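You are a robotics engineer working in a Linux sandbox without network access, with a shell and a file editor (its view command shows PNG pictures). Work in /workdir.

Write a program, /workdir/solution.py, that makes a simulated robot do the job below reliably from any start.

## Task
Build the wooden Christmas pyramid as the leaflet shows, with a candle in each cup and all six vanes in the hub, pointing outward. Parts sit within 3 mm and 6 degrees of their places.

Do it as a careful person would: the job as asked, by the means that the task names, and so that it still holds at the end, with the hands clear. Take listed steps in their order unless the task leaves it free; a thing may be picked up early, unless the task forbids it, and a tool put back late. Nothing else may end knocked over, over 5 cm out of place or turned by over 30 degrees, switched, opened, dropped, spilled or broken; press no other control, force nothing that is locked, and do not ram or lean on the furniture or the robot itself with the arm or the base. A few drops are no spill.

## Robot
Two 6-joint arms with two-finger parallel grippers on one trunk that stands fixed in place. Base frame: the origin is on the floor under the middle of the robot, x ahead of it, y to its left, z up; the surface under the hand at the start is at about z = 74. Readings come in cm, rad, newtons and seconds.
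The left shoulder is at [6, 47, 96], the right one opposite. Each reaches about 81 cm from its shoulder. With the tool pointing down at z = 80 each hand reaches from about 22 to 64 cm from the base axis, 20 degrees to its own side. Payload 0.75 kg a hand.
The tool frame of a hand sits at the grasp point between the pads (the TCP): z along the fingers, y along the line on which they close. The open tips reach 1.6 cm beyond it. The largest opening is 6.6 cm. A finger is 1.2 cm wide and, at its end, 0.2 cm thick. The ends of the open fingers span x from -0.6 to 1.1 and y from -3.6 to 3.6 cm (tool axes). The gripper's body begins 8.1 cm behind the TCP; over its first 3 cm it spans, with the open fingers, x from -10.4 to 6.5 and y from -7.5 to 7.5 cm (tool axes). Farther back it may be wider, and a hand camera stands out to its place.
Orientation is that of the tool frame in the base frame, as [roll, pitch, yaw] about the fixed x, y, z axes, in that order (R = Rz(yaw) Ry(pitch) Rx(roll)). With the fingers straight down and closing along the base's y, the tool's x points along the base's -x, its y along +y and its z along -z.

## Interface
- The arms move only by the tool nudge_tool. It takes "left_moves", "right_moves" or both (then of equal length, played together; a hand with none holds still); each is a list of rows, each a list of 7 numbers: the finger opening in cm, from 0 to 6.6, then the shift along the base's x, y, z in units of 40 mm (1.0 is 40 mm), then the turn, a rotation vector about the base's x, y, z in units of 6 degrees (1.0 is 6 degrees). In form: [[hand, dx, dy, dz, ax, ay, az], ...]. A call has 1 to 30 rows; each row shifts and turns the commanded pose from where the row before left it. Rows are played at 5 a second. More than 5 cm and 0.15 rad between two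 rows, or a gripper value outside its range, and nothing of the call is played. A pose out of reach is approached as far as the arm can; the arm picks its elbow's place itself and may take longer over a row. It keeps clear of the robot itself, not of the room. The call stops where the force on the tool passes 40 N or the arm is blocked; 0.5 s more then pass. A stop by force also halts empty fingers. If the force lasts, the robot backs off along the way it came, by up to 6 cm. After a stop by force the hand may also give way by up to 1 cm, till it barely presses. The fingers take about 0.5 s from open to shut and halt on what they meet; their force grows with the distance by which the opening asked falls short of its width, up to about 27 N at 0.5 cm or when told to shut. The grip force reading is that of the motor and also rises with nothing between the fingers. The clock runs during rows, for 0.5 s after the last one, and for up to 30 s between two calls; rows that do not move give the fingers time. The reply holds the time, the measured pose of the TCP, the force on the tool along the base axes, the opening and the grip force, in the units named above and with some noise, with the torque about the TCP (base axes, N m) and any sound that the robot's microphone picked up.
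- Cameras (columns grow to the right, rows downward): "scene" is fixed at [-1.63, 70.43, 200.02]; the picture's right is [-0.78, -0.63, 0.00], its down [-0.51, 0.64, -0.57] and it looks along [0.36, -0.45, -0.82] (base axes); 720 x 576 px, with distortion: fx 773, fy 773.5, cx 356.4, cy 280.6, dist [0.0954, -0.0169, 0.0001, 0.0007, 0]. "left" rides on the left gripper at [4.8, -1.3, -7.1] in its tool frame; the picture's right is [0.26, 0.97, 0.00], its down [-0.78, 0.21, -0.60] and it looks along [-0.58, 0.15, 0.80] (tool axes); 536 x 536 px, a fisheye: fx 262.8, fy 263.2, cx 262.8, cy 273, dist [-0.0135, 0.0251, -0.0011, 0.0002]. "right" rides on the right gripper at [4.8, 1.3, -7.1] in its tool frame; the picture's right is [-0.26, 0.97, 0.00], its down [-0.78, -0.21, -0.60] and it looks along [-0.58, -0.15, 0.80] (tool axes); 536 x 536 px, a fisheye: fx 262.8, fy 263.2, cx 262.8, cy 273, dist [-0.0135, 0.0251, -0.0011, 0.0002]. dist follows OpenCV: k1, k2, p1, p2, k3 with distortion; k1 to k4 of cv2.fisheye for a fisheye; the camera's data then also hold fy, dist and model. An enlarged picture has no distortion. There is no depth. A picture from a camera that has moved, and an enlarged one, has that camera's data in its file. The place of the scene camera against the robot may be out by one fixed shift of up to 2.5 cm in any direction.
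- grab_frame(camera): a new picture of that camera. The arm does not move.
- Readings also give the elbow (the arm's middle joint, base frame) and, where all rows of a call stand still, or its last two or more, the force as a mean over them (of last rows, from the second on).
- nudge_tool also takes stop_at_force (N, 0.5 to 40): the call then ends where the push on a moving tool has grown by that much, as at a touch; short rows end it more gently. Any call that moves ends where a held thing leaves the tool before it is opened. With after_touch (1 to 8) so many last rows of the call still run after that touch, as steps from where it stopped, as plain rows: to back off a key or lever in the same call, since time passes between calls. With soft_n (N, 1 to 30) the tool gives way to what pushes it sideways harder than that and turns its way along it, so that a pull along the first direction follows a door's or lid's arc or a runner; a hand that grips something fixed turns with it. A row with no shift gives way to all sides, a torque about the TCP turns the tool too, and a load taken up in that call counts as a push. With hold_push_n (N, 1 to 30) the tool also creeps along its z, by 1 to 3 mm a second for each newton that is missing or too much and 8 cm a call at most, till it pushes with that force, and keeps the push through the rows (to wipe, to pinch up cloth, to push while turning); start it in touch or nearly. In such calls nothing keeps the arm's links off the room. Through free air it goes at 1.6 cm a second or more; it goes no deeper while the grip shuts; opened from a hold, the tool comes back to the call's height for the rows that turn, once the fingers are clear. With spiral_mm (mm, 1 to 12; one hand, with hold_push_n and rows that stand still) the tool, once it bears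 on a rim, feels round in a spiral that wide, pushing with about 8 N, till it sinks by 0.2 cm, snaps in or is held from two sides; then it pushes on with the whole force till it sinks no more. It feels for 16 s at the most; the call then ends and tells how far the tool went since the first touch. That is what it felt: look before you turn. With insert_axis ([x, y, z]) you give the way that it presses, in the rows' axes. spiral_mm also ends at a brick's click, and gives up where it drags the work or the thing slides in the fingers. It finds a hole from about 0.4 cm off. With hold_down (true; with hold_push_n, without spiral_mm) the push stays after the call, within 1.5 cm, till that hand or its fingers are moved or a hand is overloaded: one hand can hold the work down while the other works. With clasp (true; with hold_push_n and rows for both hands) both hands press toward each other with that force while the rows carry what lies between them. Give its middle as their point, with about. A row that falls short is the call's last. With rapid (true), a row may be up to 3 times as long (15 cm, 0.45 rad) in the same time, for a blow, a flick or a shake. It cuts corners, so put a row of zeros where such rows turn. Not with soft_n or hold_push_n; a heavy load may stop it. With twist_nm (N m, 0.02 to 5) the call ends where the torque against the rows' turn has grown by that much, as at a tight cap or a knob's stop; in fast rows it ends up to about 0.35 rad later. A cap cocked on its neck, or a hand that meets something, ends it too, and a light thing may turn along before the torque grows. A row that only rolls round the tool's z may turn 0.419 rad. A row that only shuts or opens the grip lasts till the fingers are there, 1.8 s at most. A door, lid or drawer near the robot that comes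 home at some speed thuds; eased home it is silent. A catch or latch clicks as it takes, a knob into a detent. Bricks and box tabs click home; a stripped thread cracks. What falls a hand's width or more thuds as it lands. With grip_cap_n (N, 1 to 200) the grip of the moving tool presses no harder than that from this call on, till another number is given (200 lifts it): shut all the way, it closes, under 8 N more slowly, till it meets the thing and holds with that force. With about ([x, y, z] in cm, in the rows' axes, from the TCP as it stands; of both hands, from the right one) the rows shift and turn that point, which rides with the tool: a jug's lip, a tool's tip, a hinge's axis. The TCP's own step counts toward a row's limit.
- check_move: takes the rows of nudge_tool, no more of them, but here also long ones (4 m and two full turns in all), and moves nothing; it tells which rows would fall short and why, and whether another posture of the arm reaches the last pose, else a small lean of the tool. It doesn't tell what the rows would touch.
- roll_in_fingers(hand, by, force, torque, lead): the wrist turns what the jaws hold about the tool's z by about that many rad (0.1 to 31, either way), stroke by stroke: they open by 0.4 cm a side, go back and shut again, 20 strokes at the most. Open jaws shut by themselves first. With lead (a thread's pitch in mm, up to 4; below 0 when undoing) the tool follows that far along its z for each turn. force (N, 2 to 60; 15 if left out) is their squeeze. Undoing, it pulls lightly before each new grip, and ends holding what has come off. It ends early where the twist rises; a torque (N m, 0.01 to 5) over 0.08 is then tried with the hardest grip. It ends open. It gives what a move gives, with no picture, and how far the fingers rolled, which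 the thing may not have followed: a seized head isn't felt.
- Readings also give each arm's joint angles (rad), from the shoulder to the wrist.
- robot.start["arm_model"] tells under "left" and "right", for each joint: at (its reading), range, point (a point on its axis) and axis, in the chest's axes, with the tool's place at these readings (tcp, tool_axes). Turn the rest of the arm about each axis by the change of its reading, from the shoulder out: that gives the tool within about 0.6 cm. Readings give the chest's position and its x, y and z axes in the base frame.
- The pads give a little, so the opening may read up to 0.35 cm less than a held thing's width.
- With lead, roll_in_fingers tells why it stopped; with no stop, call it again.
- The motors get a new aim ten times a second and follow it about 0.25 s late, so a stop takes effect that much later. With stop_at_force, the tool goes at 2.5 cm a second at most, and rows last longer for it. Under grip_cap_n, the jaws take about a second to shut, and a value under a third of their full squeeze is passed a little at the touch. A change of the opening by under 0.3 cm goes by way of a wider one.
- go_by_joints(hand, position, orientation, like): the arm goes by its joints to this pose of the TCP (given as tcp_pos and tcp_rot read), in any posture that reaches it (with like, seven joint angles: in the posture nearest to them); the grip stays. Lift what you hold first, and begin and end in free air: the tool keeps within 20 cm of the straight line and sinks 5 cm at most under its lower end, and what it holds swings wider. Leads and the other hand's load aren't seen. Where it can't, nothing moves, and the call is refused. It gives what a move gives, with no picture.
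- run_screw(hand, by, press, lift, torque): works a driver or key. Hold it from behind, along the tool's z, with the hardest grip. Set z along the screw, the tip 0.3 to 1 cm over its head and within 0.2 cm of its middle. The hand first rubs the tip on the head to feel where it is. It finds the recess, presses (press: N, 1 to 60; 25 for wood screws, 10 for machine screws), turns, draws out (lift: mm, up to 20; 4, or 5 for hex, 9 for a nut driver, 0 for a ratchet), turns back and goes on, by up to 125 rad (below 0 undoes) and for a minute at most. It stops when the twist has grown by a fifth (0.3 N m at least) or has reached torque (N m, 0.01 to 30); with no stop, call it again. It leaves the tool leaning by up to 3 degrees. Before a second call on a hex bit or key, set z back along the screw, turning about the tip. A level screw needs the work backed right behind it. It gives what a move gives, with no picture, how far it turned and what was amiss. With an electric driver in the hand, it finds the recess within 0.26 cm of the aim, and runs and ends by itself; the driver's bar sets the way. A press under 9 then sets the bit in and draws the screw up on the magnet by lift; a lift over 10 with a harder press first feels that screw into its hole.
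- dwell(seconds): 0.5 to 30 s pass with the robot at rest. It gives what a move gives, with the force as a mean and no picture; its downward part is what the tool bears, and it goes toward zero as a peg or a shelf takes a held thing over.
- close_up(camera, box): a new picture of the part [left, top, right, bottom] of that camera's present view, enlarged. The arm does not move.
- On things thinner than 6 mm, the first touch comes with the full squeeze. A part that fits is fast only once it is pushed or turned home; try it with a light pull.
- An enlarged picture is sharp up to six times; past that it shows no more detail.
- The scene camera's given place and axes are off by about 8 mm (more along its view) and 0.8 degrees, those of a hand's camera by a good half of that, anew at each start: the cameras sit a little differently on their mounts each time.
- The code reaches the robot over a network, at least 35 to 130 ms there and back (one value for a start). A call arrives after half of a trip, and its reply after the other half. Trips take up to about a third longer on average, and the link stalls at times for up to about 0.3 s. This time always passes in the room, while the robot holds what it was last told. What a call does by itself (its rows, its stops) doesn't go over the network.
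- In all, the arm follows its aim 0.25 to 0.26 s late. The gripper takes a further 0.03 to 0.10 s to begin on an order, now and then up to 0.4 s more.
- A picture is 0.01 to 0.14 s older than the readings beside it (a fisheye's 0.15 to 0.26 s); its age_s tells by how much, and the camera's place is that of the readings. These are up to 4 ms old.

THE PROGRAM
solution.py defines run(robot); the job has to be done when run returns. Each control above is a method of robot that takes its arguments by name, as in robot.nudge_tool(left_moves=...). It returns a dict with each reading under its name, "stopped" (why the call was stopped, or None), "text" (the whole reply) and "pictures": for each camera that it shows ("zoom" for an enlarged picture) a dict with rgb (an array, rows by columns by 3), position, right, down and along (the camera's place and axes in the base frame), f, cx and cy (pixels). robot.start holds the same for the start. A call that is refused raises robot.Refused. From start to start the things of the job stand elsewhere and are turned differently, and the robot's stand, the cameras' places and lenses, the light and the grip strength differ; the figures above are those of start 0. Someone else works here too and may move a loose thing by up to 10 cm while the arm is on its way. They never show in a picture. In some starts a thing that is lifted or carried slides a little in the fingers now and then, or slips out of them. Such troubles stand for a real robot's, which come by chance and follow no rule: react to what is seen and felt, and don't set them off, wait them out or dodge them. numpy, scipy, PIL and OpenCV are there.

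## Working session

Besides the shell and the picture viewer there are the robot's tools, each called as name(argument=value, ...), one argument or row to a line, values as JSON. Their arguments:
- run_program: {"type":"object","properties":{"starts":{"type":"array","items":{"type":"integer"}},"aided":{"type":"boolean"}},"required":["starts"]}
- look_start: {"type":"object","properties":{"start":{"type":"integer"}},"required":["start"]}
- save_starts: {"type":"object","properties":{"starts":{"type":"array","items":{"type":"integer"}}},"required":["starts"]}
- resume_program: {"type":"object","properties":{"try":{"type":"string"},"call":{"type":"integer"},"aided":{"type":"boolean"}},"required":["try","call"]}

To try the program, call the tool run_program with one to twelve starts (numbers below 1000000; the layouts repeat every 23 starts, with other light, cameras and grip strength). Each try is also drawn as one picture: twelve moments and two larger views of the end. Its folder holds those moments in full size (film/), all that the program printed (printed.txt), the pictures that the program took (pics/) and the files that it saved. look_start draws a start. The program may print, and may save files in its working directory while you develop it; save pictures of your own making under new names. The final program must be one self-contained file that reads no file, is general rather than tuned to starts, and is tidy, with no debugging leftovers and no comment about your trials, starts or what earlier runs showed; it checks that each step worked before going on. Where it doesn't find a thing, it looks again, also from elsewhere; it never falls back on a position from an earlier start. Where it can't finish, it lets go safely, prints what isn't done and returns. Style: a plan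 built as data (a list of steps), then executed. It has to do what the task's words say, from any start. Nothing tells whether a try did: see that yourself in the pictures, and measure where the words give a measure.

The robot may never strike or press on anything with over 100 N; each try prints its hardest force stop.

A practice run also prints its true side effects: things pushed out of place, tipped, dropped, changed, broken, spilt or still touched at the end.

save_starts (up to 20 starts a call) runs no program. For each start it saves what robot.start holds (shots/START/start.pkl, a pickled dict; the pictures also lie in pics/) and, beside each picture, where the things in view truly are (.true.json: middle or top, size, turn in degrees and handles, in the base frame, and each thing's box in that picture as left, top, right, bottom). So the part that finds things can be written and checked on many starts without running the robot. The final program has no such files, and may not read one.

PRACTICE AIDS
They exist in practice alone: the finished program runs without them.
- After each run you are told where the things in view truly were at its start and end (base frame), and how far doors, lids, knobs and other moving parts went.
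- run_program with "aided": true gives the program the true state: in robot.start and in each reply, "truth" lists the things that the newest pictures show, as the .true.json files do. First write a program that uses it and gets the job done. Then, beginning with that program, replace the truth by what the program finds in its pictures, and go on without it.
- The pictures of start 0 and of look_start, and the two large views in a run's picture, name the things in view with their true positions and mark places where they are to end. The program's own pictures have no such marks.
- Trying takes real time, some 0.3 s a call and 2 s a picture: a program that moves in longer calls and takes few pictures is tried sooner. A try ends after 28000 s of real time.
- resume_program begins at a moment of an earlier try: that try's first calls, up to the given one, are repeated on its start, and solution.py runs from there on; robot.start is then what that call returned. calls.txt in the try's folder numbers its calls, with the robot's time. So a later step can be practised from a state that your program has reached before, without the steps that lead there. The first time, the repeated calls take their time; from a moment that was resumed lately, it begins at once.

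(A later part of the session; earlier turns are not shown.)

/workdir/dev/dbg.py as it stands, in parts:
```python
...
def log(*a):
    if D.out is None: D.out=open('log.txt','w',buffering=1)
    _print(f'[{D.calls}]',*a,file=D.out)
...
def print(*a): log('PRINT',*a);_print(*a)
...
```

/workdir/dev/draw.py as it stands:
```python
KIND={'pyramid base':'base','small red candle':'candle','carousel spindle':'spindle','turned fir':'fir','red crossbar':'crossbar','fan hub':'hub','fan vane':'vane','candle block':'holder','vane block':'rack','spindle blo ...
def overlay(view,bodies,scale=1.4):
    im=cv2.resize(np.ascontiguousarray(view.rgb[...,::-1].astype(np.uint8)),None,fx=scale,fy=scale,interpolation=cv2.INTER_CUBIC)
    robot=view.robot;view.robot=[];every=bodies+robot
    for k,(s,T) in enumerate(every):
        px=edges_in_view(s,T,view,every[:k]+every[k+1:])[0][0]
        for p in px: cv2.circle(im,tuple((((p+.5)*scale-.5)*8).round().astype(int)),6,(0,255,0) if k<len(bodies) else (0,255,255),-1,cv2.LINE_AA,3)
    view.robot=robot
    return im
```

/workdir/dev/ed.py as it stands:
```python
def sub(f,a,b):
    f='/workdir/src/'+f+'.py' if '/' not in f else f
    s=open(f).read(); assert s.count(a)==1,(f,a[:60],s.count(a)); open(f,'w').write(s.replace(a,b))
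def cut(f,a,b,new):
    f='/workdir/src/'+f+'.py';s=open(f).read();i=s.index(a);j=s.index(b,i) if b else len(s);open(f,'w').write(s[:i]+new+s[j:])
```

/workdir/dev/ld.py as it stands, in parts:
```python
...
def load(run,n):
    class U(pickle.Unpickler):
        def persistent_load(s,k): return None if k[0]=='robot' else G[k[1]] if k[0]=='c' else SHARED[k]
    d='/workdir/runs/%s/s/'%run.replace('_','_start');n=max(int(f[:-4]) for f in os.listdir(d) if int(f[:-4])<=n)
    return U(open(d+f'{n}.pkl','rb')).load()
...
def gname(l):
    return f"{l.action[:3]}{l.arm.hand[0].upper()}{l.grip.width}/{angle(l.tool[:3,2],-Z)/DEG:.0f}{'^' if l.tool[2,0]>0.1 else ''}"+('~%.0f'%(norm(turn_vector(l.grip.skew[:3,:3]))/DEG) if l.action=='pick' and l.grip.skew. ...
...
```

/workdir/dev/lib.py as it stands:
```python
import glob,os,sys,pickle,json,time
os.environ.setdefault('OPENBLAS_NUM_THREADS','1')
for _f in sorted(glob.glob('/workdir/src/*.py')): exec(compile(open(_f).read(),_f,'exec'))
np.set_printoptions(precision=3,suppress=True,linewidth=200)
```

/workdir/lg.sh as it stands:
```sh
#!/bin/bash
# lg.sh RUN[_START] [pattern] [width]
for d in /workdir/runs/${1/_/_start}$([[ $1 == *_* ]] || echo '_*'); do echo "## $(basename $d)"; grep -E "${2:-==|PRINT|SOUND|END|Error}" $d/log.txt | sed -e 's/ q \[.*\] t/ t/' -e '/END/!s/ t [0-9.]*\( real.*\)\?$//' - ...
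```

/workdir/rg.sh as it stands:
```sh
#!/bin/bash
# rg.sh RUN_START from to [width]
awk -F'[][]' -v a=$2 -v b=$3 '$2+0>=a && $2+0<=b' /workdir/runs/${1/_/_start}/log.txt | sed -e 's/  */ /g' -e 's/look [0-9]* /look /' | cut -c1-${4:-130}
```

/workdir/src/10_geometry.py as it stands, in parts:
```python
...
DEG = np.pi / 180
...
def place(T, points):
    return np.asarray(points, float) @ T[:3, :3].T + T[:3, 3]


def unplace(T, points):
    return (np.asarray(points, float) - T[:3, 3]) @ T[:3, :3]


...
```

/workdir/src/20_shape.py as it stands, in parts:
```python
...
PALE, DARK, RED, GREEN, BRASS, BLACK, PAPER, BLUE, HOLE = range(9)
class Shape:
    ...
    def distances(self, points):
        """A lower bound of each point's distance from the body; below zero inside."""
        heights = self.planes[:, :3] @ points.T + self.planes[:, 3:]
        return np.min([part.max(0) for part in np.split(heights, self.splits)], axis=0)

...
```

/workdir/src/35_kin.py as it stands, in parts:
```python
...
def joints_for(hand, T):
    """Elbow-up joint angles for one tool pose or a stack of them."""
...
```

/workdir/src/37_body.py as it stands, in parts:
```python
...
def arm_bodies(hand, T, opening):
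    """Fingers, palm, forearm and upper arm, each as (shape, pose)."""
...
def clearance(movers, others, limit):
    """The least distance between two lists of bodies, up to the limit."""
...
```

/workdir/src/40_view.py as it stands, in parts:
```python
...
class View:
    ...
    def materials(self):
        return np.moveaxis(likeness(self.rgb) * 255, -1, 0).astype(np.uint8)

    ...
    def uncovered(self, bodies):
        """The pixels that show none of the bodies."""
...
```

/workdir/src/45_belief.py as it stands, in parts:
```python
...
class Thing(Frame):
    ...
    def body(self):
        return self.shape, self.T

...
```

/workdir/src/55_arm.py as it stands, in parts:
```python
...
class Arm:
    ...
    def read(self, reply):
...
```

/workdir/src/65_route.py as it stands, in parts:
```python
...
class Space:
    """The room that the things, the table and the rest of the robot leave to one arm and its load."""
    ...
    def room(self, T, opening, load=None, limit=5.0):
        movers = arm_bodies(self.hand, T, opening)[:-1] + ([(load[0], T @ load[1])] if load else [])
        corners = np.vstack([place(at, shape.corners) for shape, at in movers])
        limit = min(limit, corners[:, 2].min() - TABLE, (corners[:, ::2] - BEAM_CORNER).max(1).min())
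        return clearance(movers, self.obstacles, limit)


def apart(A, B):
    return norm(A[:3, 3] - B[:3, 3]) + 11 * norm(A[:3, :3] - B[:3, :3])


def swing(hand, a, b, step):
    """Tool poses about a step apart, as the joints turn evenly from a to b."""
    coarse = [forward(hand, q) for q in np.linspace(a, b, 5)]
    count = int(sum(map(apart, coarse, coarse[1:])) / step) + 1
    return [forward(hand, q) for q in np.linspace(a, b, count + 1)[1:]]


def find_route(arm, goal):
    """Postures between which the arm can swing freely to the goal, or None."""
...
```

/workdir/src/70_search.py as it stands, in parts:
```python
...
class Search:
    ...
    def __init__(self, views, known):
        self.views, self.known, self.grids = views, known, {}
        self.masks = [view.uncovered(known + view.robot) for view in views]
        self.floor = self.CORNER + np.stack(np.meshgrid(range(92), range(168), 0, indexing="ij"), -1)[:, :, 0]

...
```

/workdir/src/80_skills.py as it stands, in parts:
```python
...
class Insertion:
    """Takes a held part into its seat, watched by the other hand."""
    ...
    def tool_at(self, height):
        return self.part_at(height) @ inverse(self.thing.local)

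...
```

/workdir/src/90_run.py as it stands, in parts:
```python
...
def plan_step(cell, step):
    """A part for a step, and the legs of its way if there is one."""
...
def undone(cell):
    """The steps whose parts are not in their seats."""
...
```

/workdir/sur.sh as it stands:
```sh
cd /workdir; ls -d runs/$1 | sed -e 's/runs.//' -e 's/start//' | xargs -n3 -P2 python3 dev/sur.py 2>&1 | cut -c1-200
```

```bash
cd /workdir && cat > /tmp/e.py <<'E'
exec(open('dev/ed.py').read())
sub('70_search','''        self.masks = [view.uncovered(known + view.robot) for view in views]
''','''        reds = [body for body in known if body[0].colour in (RED, DARK)]
        self.masks = [view.uncovered(known + view.robot) | view.uncovered(reds) & (view.materials[RED] > 128)
                      for view in views]
''')
E
python3 /tmp/e.py && time bash sur.sh '02[34]_*'
```

```text
023_15 [ 30 -57] [102  70]  21s  
023_1 [ 30 -53] [101  74] rac 56/nan 32s [('stand', 0.0)] 
023_16 [ 25 -58] [97 70]  13s  
023_12 [ 30 -63] [99 64]  18s [('base', 0.44)] 
023_17 [ 36 -58] [104  69]  24s [('stand', 0.17)] 
023_19 [ 31 -62] [102  65] fir 61/1 18s  
023_13 [ 30 -67] [103  60] bas 59/2 34s [('base', 0.4), ('base', 0.36)] 
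023_2 [ 36 -47] [104  79]  15s  
023_7 [ 30 -62] [102  65]  18s  
023_3 [ 35 -52] [104  75]  16s  
024_12 [ 30 -63] [97 64]  19s [('base', 0.32)] 
024_18 [ 30 -67] [102  60]  15s  
024_2 [ 36 -47] [104  79]  12s  
024_17 [ 36 -58] [104  70]  19s [('stand', 0.24)] 
024_20 [ 30 -62] [101  65]  20s  
024_21 [ 25 -68] [97 60]  16s [('stand', 0.38)] 
024_3 [ 35 -52] [104  75]  14s  
024_27 [ 26 -57] [98 70]  22s  
024_29 [ 25 -48] [97 79]  15s  
024_30 [ 30 -62] [102  64] bas 60/1 rac 59/0 26s  
024_31 [ 25 -68] [97 59]  15s  
024_33 [ 30 -52] [101  74]  18s  
real	3m35.202s
user	6m44.808s
sys	0m3.374s
```

```bash
cd /workdir && ./rg.sh 024_3 150 240 150 | grep -v 'went\|settle' | cut -c1-170 | head -70
```

```text
[150] jaws l 1.75 1.76 moved [ 0.13 -0.04 0.21] [-1. 1. 0.1]
[153] look l can:92/0.7mm/0.0d bas:88/0.1mm/0.1d
[155] look r can:91/0.4mm/0.1d bas:93/0.0mm/0.0d
[155] -> candle est [63.67 19.45 79.81] tilt 0 TRUE [64.3, 19.3, 79.8] yaw 111.0 tilt 0 seat err [0.07 0.02 0.26] tilt 0.1
[155] == pick candle left w 1.4 tilt 60 skew 0 q [-0.29 0.59 2.01 0.9 1.35 -2.66] t 287.6 real 428 cpu 63
[161] look l can:46/0.5mm/0.3d
[163] look l bas:60/2.0mm/0.2d lea:86/1.0mm/0.0d fir:71/0.7mm/0.1d cro:80/0.2mm/0.1d hol:91/0.5mm/0.0d can:48/0.2mm/0.2d can:67/0.8mm/0.4d can:89/0.3m
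[167] look l can:23/0.0mm/0.0d
[167] -> candle est [38.19 40.15 79.32] tilt 10 TRUE [38.8, 40.4, 78.1] yaw -95.0 tilt 0
[167] PRINT Setback: the candle is not where it was
[169] jaws l 3.59 3.54 moved [-0.09 -0. 0.09] [ 1.7 0.5 -0.9]
[170] == look_for candle t 326.5
[173] look l
[176] look l
[179] look l
[183] look l bas:59/0.5mm/0.1d lea:66/0.6mm/0.1d fir:77/0.5mm/0.0d cro:64/0.2mm/0.0d spi:86/0.4mm/0.1d hol:83/0.5mm/0.1d can:89/0.6mm/0.5d can:94/0.6m
[183] -> True candle est [38.21 40.53 78.12] tilt 0 TRUE [38.8, 40.4, 78.1] yaw -95.0 tilt 0
[183] == missing []
[183] == pick candle left w 1.4 tilt 68 skew 0 q [-0.49 0.69 2.02 1. 1.41 -2.79] t 357.4 real 494 cpu 66
[186] look l can:79/0.7mm/0.1d
[188] look l bas:60/1.2mm/0.2d lea:86/1.0mm/0.1d fir:65/0.5mm/0.0d cro:74/0.2mm/0.0d rac:52/0.4mm/0.0d hol:88/0.1mm/0.0d can:76/0.1mm/0.1d can:78/0.5m
[191] look l can:95/1.5mm/0.7d
[194] look l can:89/0.3mm/0.3d
[197] jaws l 0 1.25 moved [-0.09 -0.01 0.18] [1.4 1.2 0.3]
[200] look l can:84/0.2mm/1.4d
[200] -> candle est [38.52 44.51 81.68] tilt 1 TRUE [39.1, 44.3, 81.7] yaw -95.0 tilt 1
[200] == lay candle left w 1.4 tilt 69 skew 0 q [ 0.83 0.85 1.65 -1.02 1.51 2.55] t 377.6 real 515 cpu 67
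[205] look l cro:92/0.4mm/0.0d spi:67/0.4mm/0.1d hol:61/0.8mm/0.1d can:90/0.1mm/0.0d can:97/0.3mm/0.9d can:68/0.3mm/0.1d sta:96/0.1mm/0.0d
[207] look l can:97/0.2mm/0.4d
[213] lower 0.96 -> 0.04 (-0.50) False
[215] jaws l 1.75 1.76 moved [-0.19 0.28 -0.53] [ 2.5 -3.8 -2. ]
[218] look l can:96/1.1mm/0.1d
[218] -> candle est [43.82 32.22 77.6 ] tilt 0 TRUE [44.4, 32.0, 77.6] yaw 65.0 tilt 0
[218] == pick candle left w 1.4 tilt 70 skew 0 q [ 0.84 0.86 1.64 -1.03 1.53 2.57] t 409.5 real 541 cpu 68
[221] look l can:96/0.2mm/0.0d
[224] look l can:96/0.2mm/0.0d
[230] jaws l 0 1.23 moved [ 0.26 -0.11 0.6 ] [ 3.2 -4.4 0.1]
[233] look l can:95/0.7mm/1.1d
[233] -> candle est [43.88 32.1 81.12] tilt 1 TRUE [44.5, 32.0, 81.1] yaw 64.0 tilt 0
[233] == seat candle left w 1.4 tilt 69 skew 0 q [ 0.8 0.96 1.28 -1.9 0.61 2.22] t 425.3 real 554 cpu 68
[236] look l bas:80/0.9mm/0.1d
[238] look l bas:83/0.1mm/0.0d lea:93/0.8mm/0.2d can:97/0.1mm/0.3d
[238] -> candle est [61.41 6.52 92.48] tilt 0 TRUE [62.0, 6.4, 92.5] yaw -12.0 tilt 1
[238] PRINT Setback: no free way for the left arm
[239] jaws l 0 1.23 moved [ 0.38 0.16 -0. ] [-3.6 2.5 2.3]
[239] == seat candle left w 1.4 tilt 68 skew 0 q [ 0.8 0.96 1.28 -1.89 0.6 2.22] t 437.4 real 567 cpu 70
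[239] -> candle est [61.45 6.54 92.48] tilt 0 TRUE [62.0, 6.4, 92.6] yaw -12.0 tilt 1
[239] PRINT Setback: no free way for the left arm
[240] jaws l 0 1.23 moved [0.31 0.02 0.11] [-3.7 3. 0.9]
[240] == seat candle left w 1.4 tilt 68 skew 0 q [ 0.8 0.96 1.28 -1.89 0.6 2.22] t 440.5 real 570 cpu 72
[240] -> candle est [61.48 6.54 92.49] tilt 0 TRUE [62.1, 6.4, 92.6] yaw -12.0 tilt 1
[240] PRINT Setback: no free way for the left arm
```

```bash
cd /workdir && cat > dev/t2.py <<'E'
exec(open('/workdir/dev/ld.py').read())
c=load('024_3',239)
arm=c.arms['left'];thing,legs=plan_step(c,undone(c)[0])
print([gname(l) for l in legs], arm.q, arm.T[:3,3])
I=Insertion(legs[0],thing);goal=I.tool_at(I.seat.mouths[0]+2)
sp=Space(arm);ld=(thing.shape,thing.local)
print(joints_for('left',goal),joints_for('left',arm.T),goal[:3,3],apart(arm.T,goal))
for T in swing('left',joints_for('left',arm.T),joints_for('left',goal),1): print(T[:3,3],round(sp.room(T,arm.width,ld),2))
print(find_route(arm,goal))
for t in c.kit:
    r=clearance(arm_bodies('left',goal,arm.width)[:-1],[t.body],5)
    if r<3: print(t.kind,r)
E
python3 dev/t2.py
```

```text
['seaL1.4/68'] [ 0.795  0.734  1.244 -1.517  0.573  1.794] [60.366  6.699 95.119]
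[ 0.797  0.884  1.296 -1.813  0.588  2.119] [ 0.8    0.722  1.269 -1.534  0.578  1.779] [60.336  6.821 85.918] 9.358502731526034
[60.425  6.703 94.206] 1.18
[60.47   6.709 93.291] 0.67
[60.502  6.716 92.376] 0.62
[60.52   6.725 91.458] 0.15
[60.525  6.736 90.54 ] 0.17
[60.515  6.748 89.619] 0.18
[60.492  6.763 88.697] 0.23
[60.454  6.78  87.773] 0.28
[60.403  6.799 86.847] 0.33
[60.336  6.821 85.918] 0.3
None
base 0.30217166280828955
candle 1.9552477540361868
```

```bash
cd /workdir && ./lg.sh 024_2 | sed 's/.*seat hub/seat hub/' | cut -c1-2600
```

```text
## 024_start2
seat hub left w 2.2 tilt 90  [672] pick vane right w 0.26 tilt 24 skew 22 [696] pass vane right w 0.26 tilt 72 camup skew 22 [721] seat vane left w 1.2 tilt 10  [759] pick vane right w 0.26 tilt 25 skew 22 [781] pass vane right w 0.26 tilt 76 camup skew 22 [807] seat vane left w 1.2 tilt 11 camup  [841] turn_hub hub 75 [859] pick vane right w 0.26 tilt 48 skew 62 [889] ! jaws missed the vane [889] pick vane right w 0.26 tilt 48 skew 62 [912] ! jaws missed the vane [912] rake vane [928] look_for vane [946] missing [] [946] pick vane left w 0.26 tilt 15 camup skew 44 [967] pass vane left w 0.26 tilt 63 skew 44 [967] PRINT Setback: no free way for the left arm [968] pass vane left w 0.26 tilt 32 skew 44 [968] PRINT Setback: no free way for the left arm [969] pass vane left w 0.26 tilt 57 skew 44 [992] ! jaws missed the vane [993] pass vane left w 0.26 tilt 59 skew 44 [1022] put_aside right [1038] ! vane is not where it was [1038] look_for vane [1052] missing [] [1052] pick vane right w 2.45 tilt 9 camup  [1068] put_aside right [1086] ! vane is not where it was [1086] look_for vane [1099] missing [] [1099] pick vane right w 2.45 tilt 20  [1116] put_aside right [1132] ! vane is not where it was [1132] look_for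 vane [1146] missing [] [1146] pick vane left w 1.2 tilt 29  [1150] ! vane is not where it was [1150] look_for vane [1167] missing [] [1167] withdraw  [1168] PRINT Not done: vane 3 in the hub, vane 4 in the hub, vane 5 in the hub, vane 6 in the hub [1168] END undone 4 real 1927 cpu 277
```

```bash
cd /workdir && ./rg.sh 024_2 859 1070 140 | grep -v 'went\|settle\|look . *$' | cut -c1-150 | head -70
```

```text
[859] look l van:- van:97/2.5mm/2.6d hub:92/2.2mm/4.2d
[859] -> True hub est [54.22 17.43 95.91] tilt 3 TRUE [54.0, 17.4, 95.8] yaw -101.0 tilt 3 seat err [0.09 0.62 0.58] tilt 3.3
[859] == pick vane right w 0.26 tilt 48 skew 62 q [ 1.03 1.07 1.02 0.79 0.34 -1.39] t 1306.7 real 1276 cpu 114
[864] look r van:99/0.7mm/0.3d
[866] look r bas:78/0.6mm/0.2d lea:83/1.0mm/0.1d fir:78/0.5mm/0.0d cro:96/0.3mm/0.0d spi:78/0.1mm/0.0d hol:91/1.0mm/0.1d can:93/0.3mm/0.1d c
[869] look r van:96/0.5mm/0.1d
[872] look r van:95/0.3mm/0.1d
[882] STOPPED stopped in row 2 (right hand): the held thing left the tool; the commanded pose is now the measured one
[884] jaws r 0 0.0 moved [ 0.15 -0.21 -0.23] [-1.1 -1.8 -0.1]
[886] jaws r 0.5 0.58 moved [0.41 1.04 2.54] [ 1.1 2.9 -3.2]
[889] look r van:95/5.0mm/1.6d
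[889] -> vane est [38.7 13.4 75.08] tilt 77 TRUE [38.5, 13.8, 75.0] yaw 97.0 tilt 76
[889] PRINT Setback: the jaws missed the vane
[889] == pick vane right w 0.26 tilt 48 skew 62 q [ 1.02 1.08 0.99 0.79 0.37 -1.4 ] t 1358.3 real 1335 cpu 139
[892] look r van:96/1.5mm/0.6d
[895] look r van:95/0.6mm/0.3d
[907] jaws r 0 0.0 moved [-0.44 0.28 0.4 ] [ 5.3 6.9 -4.7]
[909] jaws r 0.5 0.61 moved [ 0.24 -0.31 -0.21] [ 1.2 0.5 -1. ]
[912] look r van:97/6.9mm/17.1d
[912] -> vane est [38.29 13. 75.03] tilt 77 TRUE [38.1, 13.1, 75.0] yaw 114.0 tilt 76
[912] PRINT Setback: the jaws missed the vane
[912] == rake vane t 1407.0
[915] look r van:95/1.1mm/0.1d
[917] look r bas:72/0.8mm/0.1d lea:93/1.6mm/0.2d fir:77/0.3mm/0.0d spi:98/0.2mm/0.1d hol:96/0.7mm/0.1d can:89/0.1mm/0.0d can:94/0.0mm/0.0d c
[920] look r van:95/0.4mm/0.0d
[926] lower 1.46 -> 0.08 (0.20) True
[928] == look_for vane t 1455.9
[946] look l bas:69/0.3mm/0.1d lea:84/0.8mm/0.1d fir:77/0.3mm/0.0d cro:86/0.2mm/0.0d spi:89/0.2mm/0.1d rac:75/0.6mm/0.1d hol:97/0.1mm/0.0d c
[946] -> True vane est [40.74 13.28 75.09] tilt 78 TRUE [40.5, 13.3, 75.0] yaw 113.0 tilt 76
[946] == missing []
[946] -> True vane est [40.74 13.28 75.09] tilt 78 TRUE [40.5, 13.3, 75.0] yaw 113.0 tilt 76
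[946] == pick vane left w 0.26 tilt 15 camup skew 44 q [0.7 0.55 1.85 0.24 0.54 2.48] t 1517.0 real 1475 cpu 184
[950] look l van:97/0.8mm/0.8d
[952] look l bas:80/0.6mm/0.1d fir:82/0.1mm/0.0d spi:95/0.1mm/0.0d rac:47/0.3mm/0.0d can:100/0.1mm/0.0d can:83/0.2mm/0.0d van:57/0.1mm/0.1d 
[955] look l van:92/0.6mm/0.2d
[958] look l van:94/0.5mm/0.1d
[964] jaws l 0 0.16 moved [-2.49 -2.24 2.06] [ 0. -1.8 8. ]
[967] look l van:93/5.0mm/3.2d
[967] -> vane est [40.67 12.82 79.67] tilt 120 TRUE [40.5, 12.9, 79.7] yaw 112.0 tilt 120
[967] == pass vane left w 0.26 tilt 63 skew 44 q [ 0.76 0.8 0.85 1.01 0.85 -0.85] t 1564.8 real 1517 cpu 192
[967] -> vane est [40.67 12.82 79.67] tilt 120 TRUE [40.5, 12.9, 79.7] yaw 112.0 tilt 120
[967] PRINT Setback: no free way for the left arm
[968] jaws l 0 0.16 moved [ 1.6 -1.16 2.73] [ 1.6 0.2 -3.5]
[968] == pass vane left w 0.26 tilt 32 skew 44 q [ 0.94 0.75 0.93 -0.12 0.92 1.14] t 1575.8 real 1538 cpu 203
[968] -> vane est [40.84 12.7 79.96] tilt 120 TRUE [40.6, 12.7, 80.0] yaw 112.0 tilt 120
[968] PRINT Setback: no free way for the left arm
[969] jaws l 0 0.16 moved [ 0.81 -1.07 1.7 ] [ 0.7 -0.9 -2.3]
[969] == pass vane left w 0.26 tilt 57 skew 44 q [ 1.13 0.81 0.82 -0.76 0.76 2.49] t 1587.1 real 1562 cpu 216
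[974] look l van:88/0.2mm/0.2d
[977] look r van:86/1.8mm/0.1d
[979] look r bas:59/0.9mm/0.1d lea:91/0.1mm/0.0d fir:60/0.2mm/0.0d cro:71/0.6mm/0.0d spi:66/0.3mm/0.0d rac:67/0.6mm/0.1d hol:87/0.4mm/0.0d c
[982] look r van:88/0.8mm/0.1d
[985] look r van:91/0.5mm/0.1d
[987] jaws r 0 1.69 moved [ 5.43 -8.86 -3.5 ] [ 6.7 -0.9 0.9]
[989] jaws r 2.19 2.22 moved [ 0.11 -0.34 -0.22] [-3.7 -1.6 -2. ]
[992] look r van:89/0.6mm/0.6d
[992] -> vane est [ 46.05 -14.94 99.05] tilt 165 TRUE [45.9, -14.9, 99.1] yaw 79.0 tilt 165
[992] PRINT Setback: the jaws missed the vane
[993] jaws l 0 0.16 moved [-0.07 -0.14 -0.12] [-0.8 2.9 1. ]
[993] == pass vane left w 0.26 tilt 59 skew 44 q [ 0.77 0.63 1.11 0.9 0.67 -1.52] t 1642.4 real 1616 cpu 224
[998] look l van:93/0.2mm/0.1d
[1002] look r van:91/1.0mm/0.2d
[1004] look r bas:75/1.5mm/0.2d lea:80/1.2mm/0.1d can:79/0.3mm/0.0d can:93/0.4mm/0.0d van:91/0.3mm/0.1d van:85/0.3mm/0.1d
[1007] look r van:91/0.6mm/0.2d
[1010] look r van:90/0.4mm/0.1d
[1015] jaws r 0 2.15 moved [-0.24 -0.89 -3.49] [0.4 0.6 0.5]
[1017] jaws l 0.66 0.69 moved [ 0.33 -0.21 0.63] [ 2.7 -2.2 0.5]
[1020] look l van:32/0.0mm/0.0d
[1022] look r van:93/14.4mm/3.0d
[1022] -> vane est [46.76 -7.42 98.59] tilt 75 TRUE [46.6, -7.4, 98.7] yaw -164.0 tilt 76
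```

```bash
cd /workdir && cat sh.py; ls runs/024_start2/o | sort -n | awk -F. '$1>858' | tr -d '.jpg' | paste -sd' '
```

```text
import sys,cv2,numpy as np
run=sys.argv[1].replace('_','_start');cols=int(sys.argv[2]);size=int(sys.argv[3])
ims=[cv2.resize(cv2.imread(f'/workdir/runs/{run}/o/{n}.jpg'),(size,size),interpolation=cv2.INTER_AREA) for n in sys.argv[4:]]
ims+=[0*ims[0]]*(-len(ims)%cols)
cv2.imwrite('/workdir/m.png',np.vstack([np.hstack(ims[i:i+cols]) for i in range(0,len(ims),cols)]))
859 864 866 869 872 889 892 895 912 915 917 920 933 937 942 946 950 952 955 958 967 974 977 979 982 985 992 998 1002 1004 1007 1010 1020 1022 1026 1028 1038 1041 1044 1048 1052 1055 1057 1060 1063 1068 1071 1073 1086 1089 1092 1096 1099 1102 1104 1107 1110 1116 1119 1121 1132 1135 1139 1143 1146 1150 1154 1159 1163 1167
```

```bash
cd /workdir && python3 sh.py 024_2 4 360 866 872 895 952 967 985 1010 1022
```

```text
(no output)
```

View /workdir/m.png

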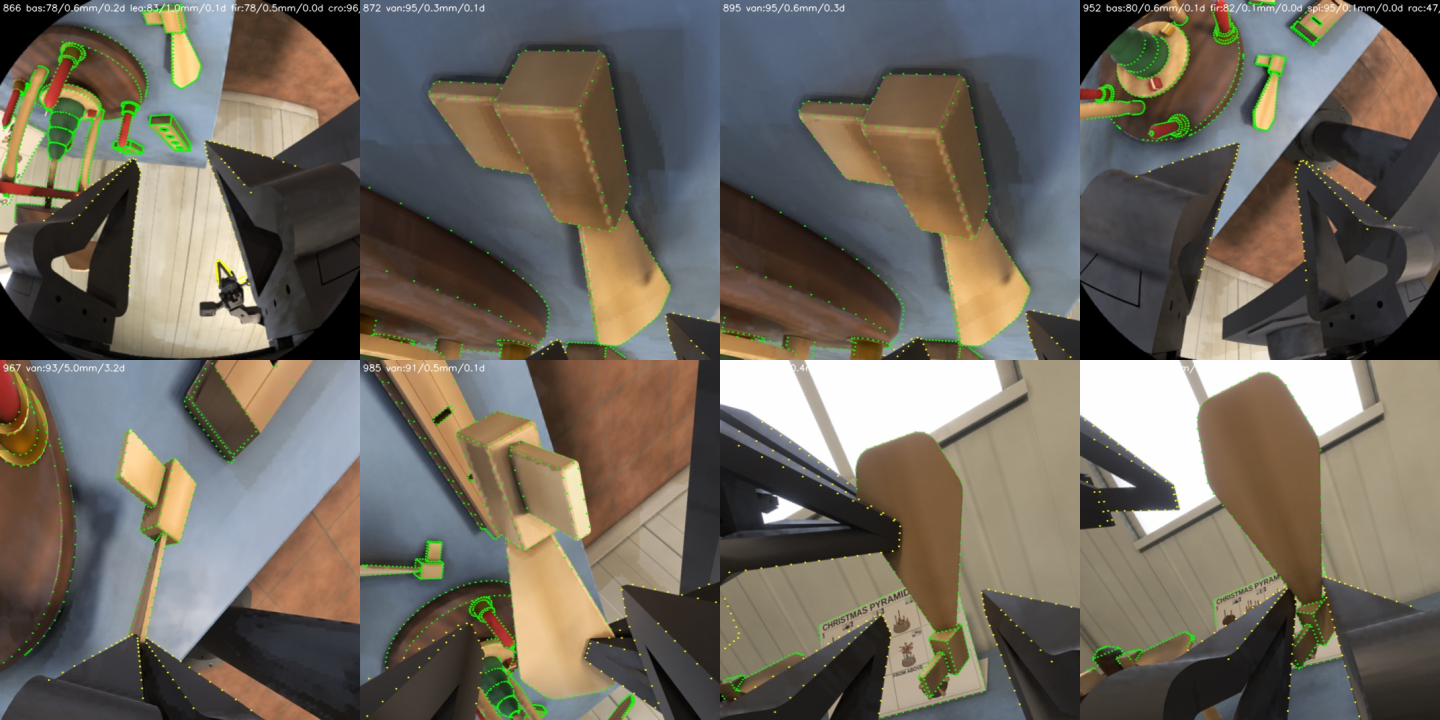

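```bash
cd /workdir && ./rg.sh 024_2 1052 1167 140 | grep -v 'went\|settle\|look . *$\|bas:' | cut -c1-120 | head -40; cat > dev/t2.py <<'E'
exec(open('/workdir/dev/ld.py').read())
run=sys.argv[1]
for n in sys.argv[2:]:
  c=load(run,int(n))
  for rep in range(2):
    t0=time.time();thing,legs=plan_step(c,undone(c)[0])
    print(n,thing.middle,[gname(l)+('>'+gname(l.taker) if l.action in('lay','pass') else '') for l in legs],legs and round(legs[-1].taker.spin/DEG),'%.0fs'%(time.time()-t0))
E
python3 dev/t2.py 024_2 859 946 1052 1068 1116
```

```text
[1052] look r rac:68/0.9mm/0.0d van:85/0.5mm/0.1d van:87/0.2mm/0.1d van:84/0.4mm/0.4d
[1052] -> True vane est [ 48.07 -33.9 75.3 ] tilt 147 TRUE [47.8, -33.8, 75.3] yaw -173.0 tilt 148
[1052] == missing []
[1052] == pick vane right w 2.45 tilt 9 camup skew 0 q [0.29 0.75 1.48 0.04 1.07 0.15] t 1761.7 real 1730 cpu 239
[1055] look r van:97/0.3mm/0.1d
[1057] look r rac:72/0.6mm/0.1d van:93/0.2mm/0.0d van:46/0.6mm/0.1d van:93/0.2mm/0.1d
[1060] look r van:96/0.2mm/0.1d
[1063] look r van:96/0.1mm/0.0d
[1065] jaws r 0 1.97 moved [-0.4 0.09 -0.2 ] [ 1.6 -0.4 4. ]
[1068] look r van:93/13.3mm/14.8d
[1068] -> vane est [ 46.81 -34.1 79.23] tilt 149 TRUE [46.6, -34.1, 79.2] yaw -170.0 tilt 149
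[1068] == put_aside right t 1782.6
[1071] look r van:91/0.1mm/0.5d
[1073] look r van:94/0.1mm/0.1d
[1081] lower 0.96 -> -0.51 (-0.50) True
[1083] jaws r 2.12 2.1 moved [ 0.51 -0.11 0.11] [ 0.2 0.5 -1.6]
[1086] look r van:4/0.0mm/0.0d
[1086] PRINT Setback: the vane is not where it was
[1086] == look_for vane t 1816.2
[1099] -> True vane est [ 43.8 -36.93 75.3 ] tilt 147 TRUE [43.6, -36.9, 75.3] yaw 98.0 tilt 148
[1099] == missing []
[1099] == pick vane right w 2.45 tilt 20 skew 0 q [ 0.42 0.58 1.86 -0.47 0.85 2.18] t 1846.6 real 1804 cpu 254
[1102] look r van:95/0.7mm/0.1d
[1104] look r van:92/0.2mm/0.0d
[1107] look r van:97/0.4mm/0.1d
[1110] look r van:97/0.3mm/0.1d
[1113] jaws r 0 1.98 moved [ 1.05 -2.03 2.22] [-2.6 -1.5 1.4]
[1116] look r van:92/15.8mm/6.3d
[1116] -> vane est [ 43.67 -35.74 78.8 ] tilt 146 TRUE [43.4, -35.7, 78.8] yaw 103.0 tilt 147
[1116] == put_aside right t 1871.6
[1119] look r van:88/0.2mm/0.2d
[1121] look r van:90/0.0mm/0.1d
[1127] lower 0.99 -> -0.06 (-0.50) False
[1129] jaws r 2.03 2.01 moved [ 0.65 0.31 -0.56] [ 0.9 0.9 -1.5]
[1132] look r van:6/0.0mm/0.0d
[1132] PRINT Setback: the vane is not where it was
[1132] == look_for vane t 1901.0
[1146] look r rac:80/0.8mm/0.0d van:78/0.3mm/0.0d
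[1146] -> True vane est [55. 24.69 96.54] tilt 9 TRUE [47.0, 14.8, 95.2] yaw -158.0 tilt 4
[1146] == missing []
859 [38.755 13.138 75.083] ['picR0.26/48~62', 'pasR0.26/79>pasL1.2/43', 'seaL1.2/11'] 0 8s
859 [38.755 13.138 75.083] ['picR0.26/48~62', 'pasR0.26/57^>pasL1.2/69', 'seaL1.2/11'] 0 10s
946 [40.744 13.276 75.085] ['picL0.26/15^~44', 'pasL0.26/51>pasR2.45/46', 'pasR2.45/106^>pasL1.2/64', 'seaL1.2/10'] 0 25s
946 [40.744 13.276 75.085] ['picL0.26/15^~44', 'pasL0.26/35>pasR2.45/71', 'pasR2.45/100^>pasL1.2/52', 'seaL1.2/10'] 0 12s
1052 [ 48.071 -33.898  75.298] ['picR2.45/6', 'pasR2.45/91^>pasL1.2/56^', 'seaL1.2/10'] 0 1s
1052 [ 48.071 -33.898  75.298] ['picR2.45/6', 'pasR2.45/107>pasL1.2/54', 'seaL1.2/10'] 0 1s
1068 [ 46.807 -34.096  79.227] [] [] 9s
1068 [ 46.807 -34.096  79.227] [] [] 7s
1116 [ 43.67  -35.744  78.804] [] [] 7s
1116 [ 43.67  -35.744  78.804] [] [] 7s
```

```bash
cd /workdir && cat > dev/gs.py <<'E'
import re,glob,sys,collections
S=collections.defaultdict(list)
for f in sorted(glob.glob('/workdir/runs/%s/log.txt'%sys.argv[1])):
    cur=None;run=f.split('/')[-2].replace('start','')
    for l in open(f):
        m=re.match(r'\[(\d+)\] == (pick|pass|lay|seat) (\w+) \w+ w ([\d.]+) tilt (\d+).* skew (\d+)',l)
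        if m: cur=(m[2],m[3],m[4],m[6] if m[2]=='pick' else '');S[cur].append(None)
        elif re.match(r'\[\d+\] == (?!MOVED)',l): cur=None
        elif 'Setback' in l and cur: S[cur][-1]=run+':'+l.split()[0].strip('[]')+' '+l.split('Setback:')[1].replace(' the ',' ').strip()[:22];cur=None
for k in sorted(S): print(' '.join(k),len(S[k]),list(dict((x.split(':')[0]+x.split(' ',1)[1],x) for x in S[k] if x).values()) or '')
E
python3 dev/gs.py '02[2-4]_*'
```

```text
lay candle 1.4  19 
lay crossbar 2.6  2 
lay hub 2.2  2 
lay vane 0.26  4 
lay vane 1.2  11 ['022_9:1127 right arm stopped: sto']
lay vane 4.1  1 
pass crossbar 2.6  6 
pass hub 2.2  1 
pass vane 0.26  111 ['024_17:1329 vane has moved', '024_2:968 no free way for left a', '024_2:992 jaws missed vane', '024_27:953 vane is not where it w']
pass vane 1.2  3 
pass vane 2.45  1 
pick candle 1.4 0 109 ['024_3:167 candle is not where it']
pick crossbar 2.6 0 20 ['024_21:568 crossbar is not where ']
pick crossbar 2.6 25 2 ['024_20:441 left arm stopped: stop']
pick crossbar 2.6 46 3 ['024_17:567 crossbar is not where ']
pick fir 2.6 0 21 ['022_9:416 fir is not where it wa']
pick hub 2.2 0 24 ['023_7:1356 hub is not where it wa', '024_27:529 hub is not where it wa']
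pick spindle 1.0 0 20 
pick vane 0.26 0 45 ['024_27:894 vane is not where it w']
pick vane 0.26 22 42 ['023_1:1006 candle is not where it']
pick vane 0.26 44 19 ['022_9:1279 right arm stopped: sto']
pick vane 0.26 62 10 ['023_19:611 vane is not where it w', '024_2:912 jaws missed vane']
pick vane 1.2 0 24 ['024_2:1150 vane is not where it w']
pick vane 2.45 0 4 
pick vane 4.1 0 2 ['024_31:1158 vane is not where it w']
seat candle 1.4  150 ['022_1:96 no free way for left a', '022_13:103 no free way for right ', '022_17:69 no free way for left a', '022_19:94 no free way for left a', '022_2:68 no free way for left a', '023_12:169 candle is not where it', '023_3:91 base is not where it w', '024_3:247 no free way for left a']
seat crossbar 2.6  21 ['024_12:483 left arm stopped: stop']
seat fir 2.6  21 ['024_21:496 fir sticks on its way ']
seat hub 2.2  20 
seat spindle 1.0  20 
seat vane 1.2  117 ['023_7:1269 vane does not sit righ', '023_7:1294 hub is not where it wa', '024_17:1395 vane is not where it w', '024_17:1602 no free way for left a', '024_20:1009 vane sticks on its way', '024_21:1230 vane is not where it w', '024_29:1078 vane is far from its w', '024_29:1172 vane is not where it w', '024_30:1425 vane is not where it w', '024_31:1064 vane is not where it w']
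```

```bash
cd /workdir && f(){ echo "# $1"; ./rg.sh $1 $2 $3 125 | grep -v 'went\|settle\|look . *$\|lea:\|missing' | sed 's/ q \[.*//' ; }; f 024_21 1215 1246; f 024_30 1410 1442;  f 024_29 1066 1080; f 024_29 1160 1190
```

```text
# 024_21
[1216] look l van:78/1.1mm/1.3d van:86/0.3mm/0.4d van:64/0.7mm/0.8d van:74/1.0mm/0.5d hub:82/0.3mm/0.7d van:92/0.1mm/0.1d
[1218] look r van:99/0.3mm/0.4d van:88/0.3mm/1.5d van:98/0.1mm/0.3d van:97/0.4mm/0.4d hub:80/0.1mm/0.3d van:86/0.3mm/0.1d
[1223] lower 0.95 -> -0.14 (-1.50) False
[1225] jaws l 1.55 1.56 moved [ 0.92 -0.2 0.9 ] [ 0.7 -1. -0.4]
[1228] look l van:75/1.9mm/1.8d van:- van:- van:87/1.0mm/2.5d van:94/1.5mm/2.3d hub:91/0.2mm/0.3d
[1230] look r van:- van:- van:- van:95/0.3mm/1.1d van:95/0.1mm/0.3d hub:84/0.1mm/0.1d
[1230] -> vane est [45.49 0.42 95.73] tilt 2 TRUE [45.6, 0.4, 95.7] yaw 124.0 tilt 2 seat err [ 0.49 -0. 0.44] tilt 2.3 yaw 0
[1230] PRINT Setback: the vane is not where it was
[1230] == look_for vane t 1946.2
[1244] look l hol:93/0.7mm/0.1d
# 024_30
[1413] lower 2.23 -> 1.20 (1.30) True
[1414] lower 1.20 -> 0.86 (1.20) True
[1418] lower 0.86 -> -0.07 (-1.50) False
[1420] jaws l 1.59 1.59 moved [0.1 0.09 0.2 ] [ 1.7 -0.9 -0.3]
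[1423] look l van:79/2.0mm/3.3d van:- van:- van:- van:97/1.8mm/2.2d hub:91/0.5mm/1.1d
[1425] look r van:77/0.7mm/1.9d van:- van:- van:- van:82/0.3mm/0.3d hub:81/0.1mm/0.2d
[1425] -> vane est [50.29 8.25 95.61] tilt 2 TRUE [50.6, 8.2, 95.6] yaw 133.0 tilt 2 seat err [0.67 0.23 0.96] tilt 2.5 yaw 1
[1425] PRINT Setback: the vane is not where it was
[1425] == look_for vane t 2362.3
[1440] look l hol:91/0.8mm/0.1d
# 024_29
[1067] look r bas:64/1.3mm/0.2d hol:99/0.3mm/0.1d can:87/0.4mm/0.1d hub:70/0.1mm/0.1d sta:92/0.7mm/0.1d van:50/0.4mm/0.3d van
[1071] look r van:- van:98/0.6mm/1.7d van:87/0.9mm/0.7d van:98/0.9mm/1.3d hub:95/0.2mm/0.4d van:82/4.0mm/5.0d
[1073] look l van:95/1.3mm/1.6d van:98/1.2mm/1.5d van:95/0.8mm/0.7d van:94/0.2mm/0.8d hub:86/0.2mm/0.7d van:89/0.5mm/0.7d
[1076] look r van:54/0.6mm/0.4d van:90/1.4mm/1.4d van:- van:93/1.2mm/3.0d hub:94/0.1mm/0.3d van:85/0.8mm/0.2d
[1078] look l van:97/0.5mm/0.4d van:98/1.3mm/1.7d van:98/0.6mm/0.5d van:96/0.8mm/1.8d hub:86/0.0mm/0.3d van:90/0.1mm/0.1d
[1078] -> vane est [47.02 6.84 98.87] tilt 3 TRUE [46.9, 7.2, 98.8] yaw -120.0 tilt 2
[1078] PRINT Setback: the vane is far from its way in
[1079] jaws r 0 1.11 moved [ 0.12 -0.07 0.09] [-4.8 -5.8 0.1]
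[1079] == pass vane right w 1.2 tilt 42 camup skew 0
# 024_29
[1160] lined up above -1.6 off 0.9
[1161] lower 1.74 -> 1.06 (1.30) True
[1165] lower 1.06 -> -0.07 (-1.50) False
[1167] jaws r 1.56 1.56 moved [ 0.21 -0.04 0. ] [-3.9 -3.8 -0.6]
[1170] look r van:81/2.7mm/1.3d van:97/1.3mm/2.1d van:- van:78/0.4mm/0.6d van:95/2.2mm/3.0d hub:88/0.1mm/0.3d
[1172] look l van:- van:85/0.7mm/0.4d van:- van:- van:92/0.4mm/0.2d hub:98/0.0mm/0.2d
[1172] -> vane est [47.23 6.5 95.69] tilt 2 TRUE [47.1, 6.9, 95.7] yaw -120.0 tilt 2 seat err [ 0.39 -0.25 0.43] tilt 1.9 yaw
[1172] PRINT Setback: the vane is not where it was
[1172] == look_for vane t 1825.9
```

```bash
cd /workdir && f(){ echo "# $1"; ./rg.sh $1 $2 $3 125 | grep -v 'settle\|look . *$\|lea:\|missing' | sed 's/ q \[.*//' ; }; f 024_20 992 1012 | tail -18; f 024_21 484 498 | tail -16
```

```text
[998] went [ 0.2 -0. -1.7] miss [-0.7 -0.4 -1.8] F [2.1 1.7 2.4]
[999] went [ 0. 0. -0.2] miss [-0.6 -0.5 -3.3] F [0.3 0.8 1. ]
[1000] went [-0.6 -0. -2.6] miss [-0. -0.4 -0.9] F [2.4 1.2 2.4]
[1000] lower 1.83 -> 1.24 (1.30) True
[1001] went [ 0.2 0.3 -1.2] miss [-0.1 -0.9 -2.7] F [-1.7 -1.3 1.5]
[1001] lower 1.24 -> 1.12 (1.20) True
[1002] went [ 0.3 -0.5 0.5] miss [-0.3 -0.4 -5. ] F [-0.6 -1.2 -2.1]
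[1003] went [ 0.1 -0. 0.3] miss [-0.5 -0.4 -4.8] F [7.1 5. 0.4]
[1003] lower 1.12 -> 1.20 (-1.50) False
[1005] look r van:94/1.0mm/1.5d van:- van:- hub:85/0.5mm/1.3d van:94/0.1mm/0.1d
[1007] look l van:85/0.3mm/1.2d van:96/0.2mm/0.5d van:94/0.1mm/0.2d hub:87/0.1mm/0.2d van:85/0.2mm/0.1d
[1008] went [0.6 1. 0.6] miss [-0.5 -0.5 -5.1] F [-8.1 -5.8 -1.7]
[1009] went [ 0.1 0.3 -0.4] miss [-0.7 -0.8 -4.1] F [7.6 4.8 2. ]
[1009] lower 1.20 -> 1.22 (-1.50) False
[1009] -> vane est [53.2 -7.74 97.11] tilt 3 TRUE [53.1, -8.0, 97.0] yaw -97.0 tilt 3
[1009] PRINT Setback: the vane sticks on its way in
[1010] jaws r 0 1.09 moved [ 0.15 -0.06 -0. ] [7.1 5.2 1.2]
[1011] == seat vane right w 1.2 tilt 39 skew 0
[485] went [ -1.4 -0.6 -21.3] miss [ 0.2 -0.9 -6.6] F [ 0.1 -0.2 1.3]
[486] went [ 0.5 -0.1 -0.1] miss [-0.3 -0.8 -6.5] F [-5.4 8.2 0.3]
[487] went [ 0.1 -0.3 0.1] miss [-0.4 -0.5 -6.6] F [-3. 4.3 1.6]
[487] lower 16.77 -> 1.51 (1.20) False
[488] went [ 0.1 0.2 -0.1] miss [-0.5 -0.7 -4.4] F [-2.8 4.5 0.1]
[489] went [ 0.2 -0.4 0.4] miss [-0.7 -0.3 -4.9] F [-0.3 2.3 1.4]
[489] lower 1.51 -> 1.54 (-1.50) False
[491] look l bas:- fir:93/0.3mm/0.5d spi:-
[493] look r bas:93/0.3mm/0.1d fir:81/0.2mm/0.1d spi:-
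[494] went [-1.4 1.9 -5. ] miss [ 0.2 -1.5 0.5] F [ 1.6 -3.4 0.3]
[495] went [ 0.4 -0.5 0.5] miss [-0.2 -1. -5. ] F [-4.4 6.6 1.4]
[496] went [ 0.2 -0.7 0.2] miss [-0.4 -0.3 -4.7] F [-3.8 5. 1.3]
[496] lower 1.53 -> 1.10 (-1.50) False
[496] -> fir est [49.81 -5.77 83.69] tilt 1 TRUE [49.9, -5.8, 83.7] yaw 56.0 tilt 0
[496] PRINT Setback: the fir sticks on its way in
[497] jaws l 0 2.43 moved [0. 0. 0.] [-3.7 5.4 0.3]
```

```bash
cd /workdir && grep -n 'reds' src/70_search.py | head -3; ./rg.sh 024_21 455 530 140 | grep '==\|lower\|->'; python3 sh.py 024_21 2 536 491 493
```

```text
27:        reds = [body for body in known if body[0].colour in (RED, DARK)]
28:        self.masks = [view.uncovered(known + view.robot) | view.uncovered(reds) & (view.materials[RED] > 128)
[480] lower 17.35 -> 16.77 (16.80) True
[487] lower 16.77 -> 1.51 (1.20) False
[489] lower 1.51 -> 1.54 (-1.50) False
[496] lower 1.53 -> 1.10 (-1.50) False
[496] -> fir est [49.81 -5.77 83.69] tilt 1 TRUE [49.9, -5.8, 83.7] yaw 56.0 tilt 0
[499] == seat fir left w 2.6 tilt 51 camup skew 0 q [ 1.01 0.86 1.15 -0.96 0.52 -1.87] t 826.2 real 846 cpu 68
[503] lower 19.80 -> 19.40 (19.80) True
[519] lower 17.37 -> 17.34 (16.80) False
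```

View /workdir/m.png

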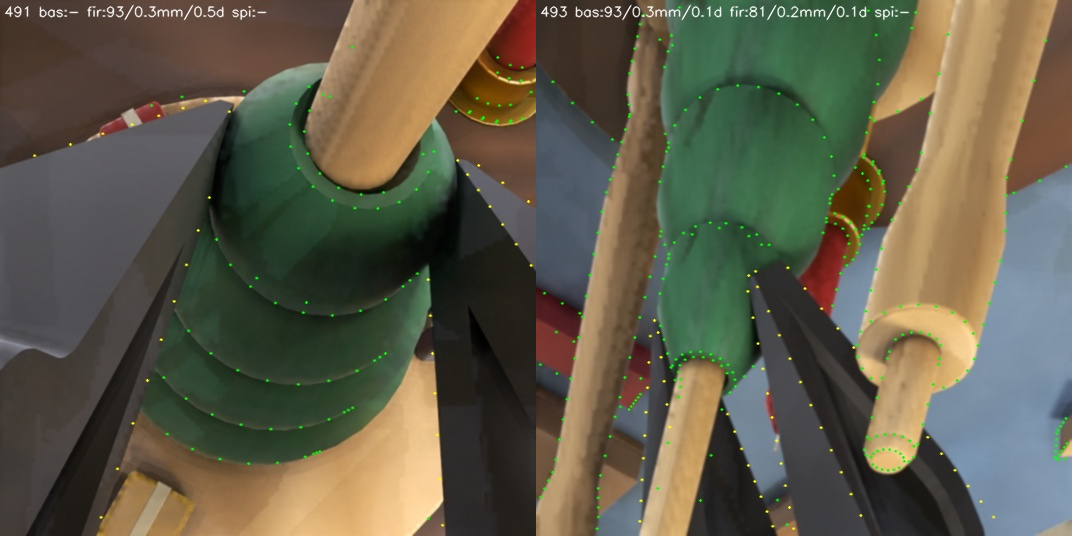

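```bash
cd /workdir && ./rg.sh 024_21 520 560 140 | grep '==\|lower\|->' | head; cat > dev/t3.py <<'E'
exec(open('/workdir/dev/ld.py').read())
c=load(sys.argv[1],int(sys.argv[2]))
for arm in c.arms.values():
  for nm,b in zip(['f-','f+','palm','fore','upper'],arm.bodies):
    for t in c.kit:
        r=clearance([b],[t.body],3)
        if r<2 and t is not arm.held:
            P=place(t.T,t.shape.cloud);d=b[0].distances(unplace(b[1],P));k=d.argmin()
            print(arm.hand,nm,t.kind,round(r,2),'pt in tool',unplace(arm.T,P[k]),'in thing',t.shape.cloud[k])
  print(arm.q)
print(clearance(c.arms['left'].bodies,c.arms['right'].bodies,9))
E
python3 dev/t3.py 024_21 491;python3 dev/t3.py 024_20 1005
```

```text
[533] lower 17.08 -> 16.63 (16.80) True
[541] lower 16.63 -> 1.20 (1.20) False
[543] lower 1.20 -> 1.12 (-1.50) False
[549] lower 1.10 -> 0.97 (-1.50) False
[556] -> fir est [49.79 -5.72 82.61] tilt 0 TRUE [49.9, -5.7, 82.6] yaw 56.0 tilt 0 seat err [-0.23 -0.09 0.27] tilt 0.0
[556] == pick crossbar left w 2.6 tilt 24 camup skew 0 q [ 0.69 0.74 1.56 -0.49 0.56 -2.09] t 897.9 real 912 cpu 70
left f- base 1.71 pt in tool [ 2.331 -5.22  -2.222] in thing [-5.51  0.   16.5 ]
left f- spindle 0.83 pt in tool [-0.924 -0.388  2.057] in thing [-0.487 -0.057  9.112]
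left f+ spindle 0.69 pt in tool [0.761 0.547 1.097] in thing [ 0.49   0.015 11.03 ]
left palm spindle 1.71 pt in tool [ 7.057  0.095 -4.843] in thing [-0.151 -0.466 19.66 ]
[ 1.014  0.842  1.124 -0.916  0.552 -1.955]
[ 0.292  0.638  1.125  1.031  1.428 -2.241]
8.86075325339313
[ 0.858  0.355  1.218 -0.101  0.873 -0.75 ]
right f- hub 1.41 pt in tool [ 2.087 -0.789  2.739] in thing [ 2.726 -3.027  2.2  ]
right f+ hub 1.33 pt in tool [1.934 1.603 2.879] in thing [ 0.547 -4.037  2.2  ]
right f+ vane 1.71 pt in tool [-0.622  2.026  2.883] in thing [-0.9    0.585  1.6  ]
[ 0.59   0.724  0.844  0.511  1.132 -0.974]
3.7406043766136676
```

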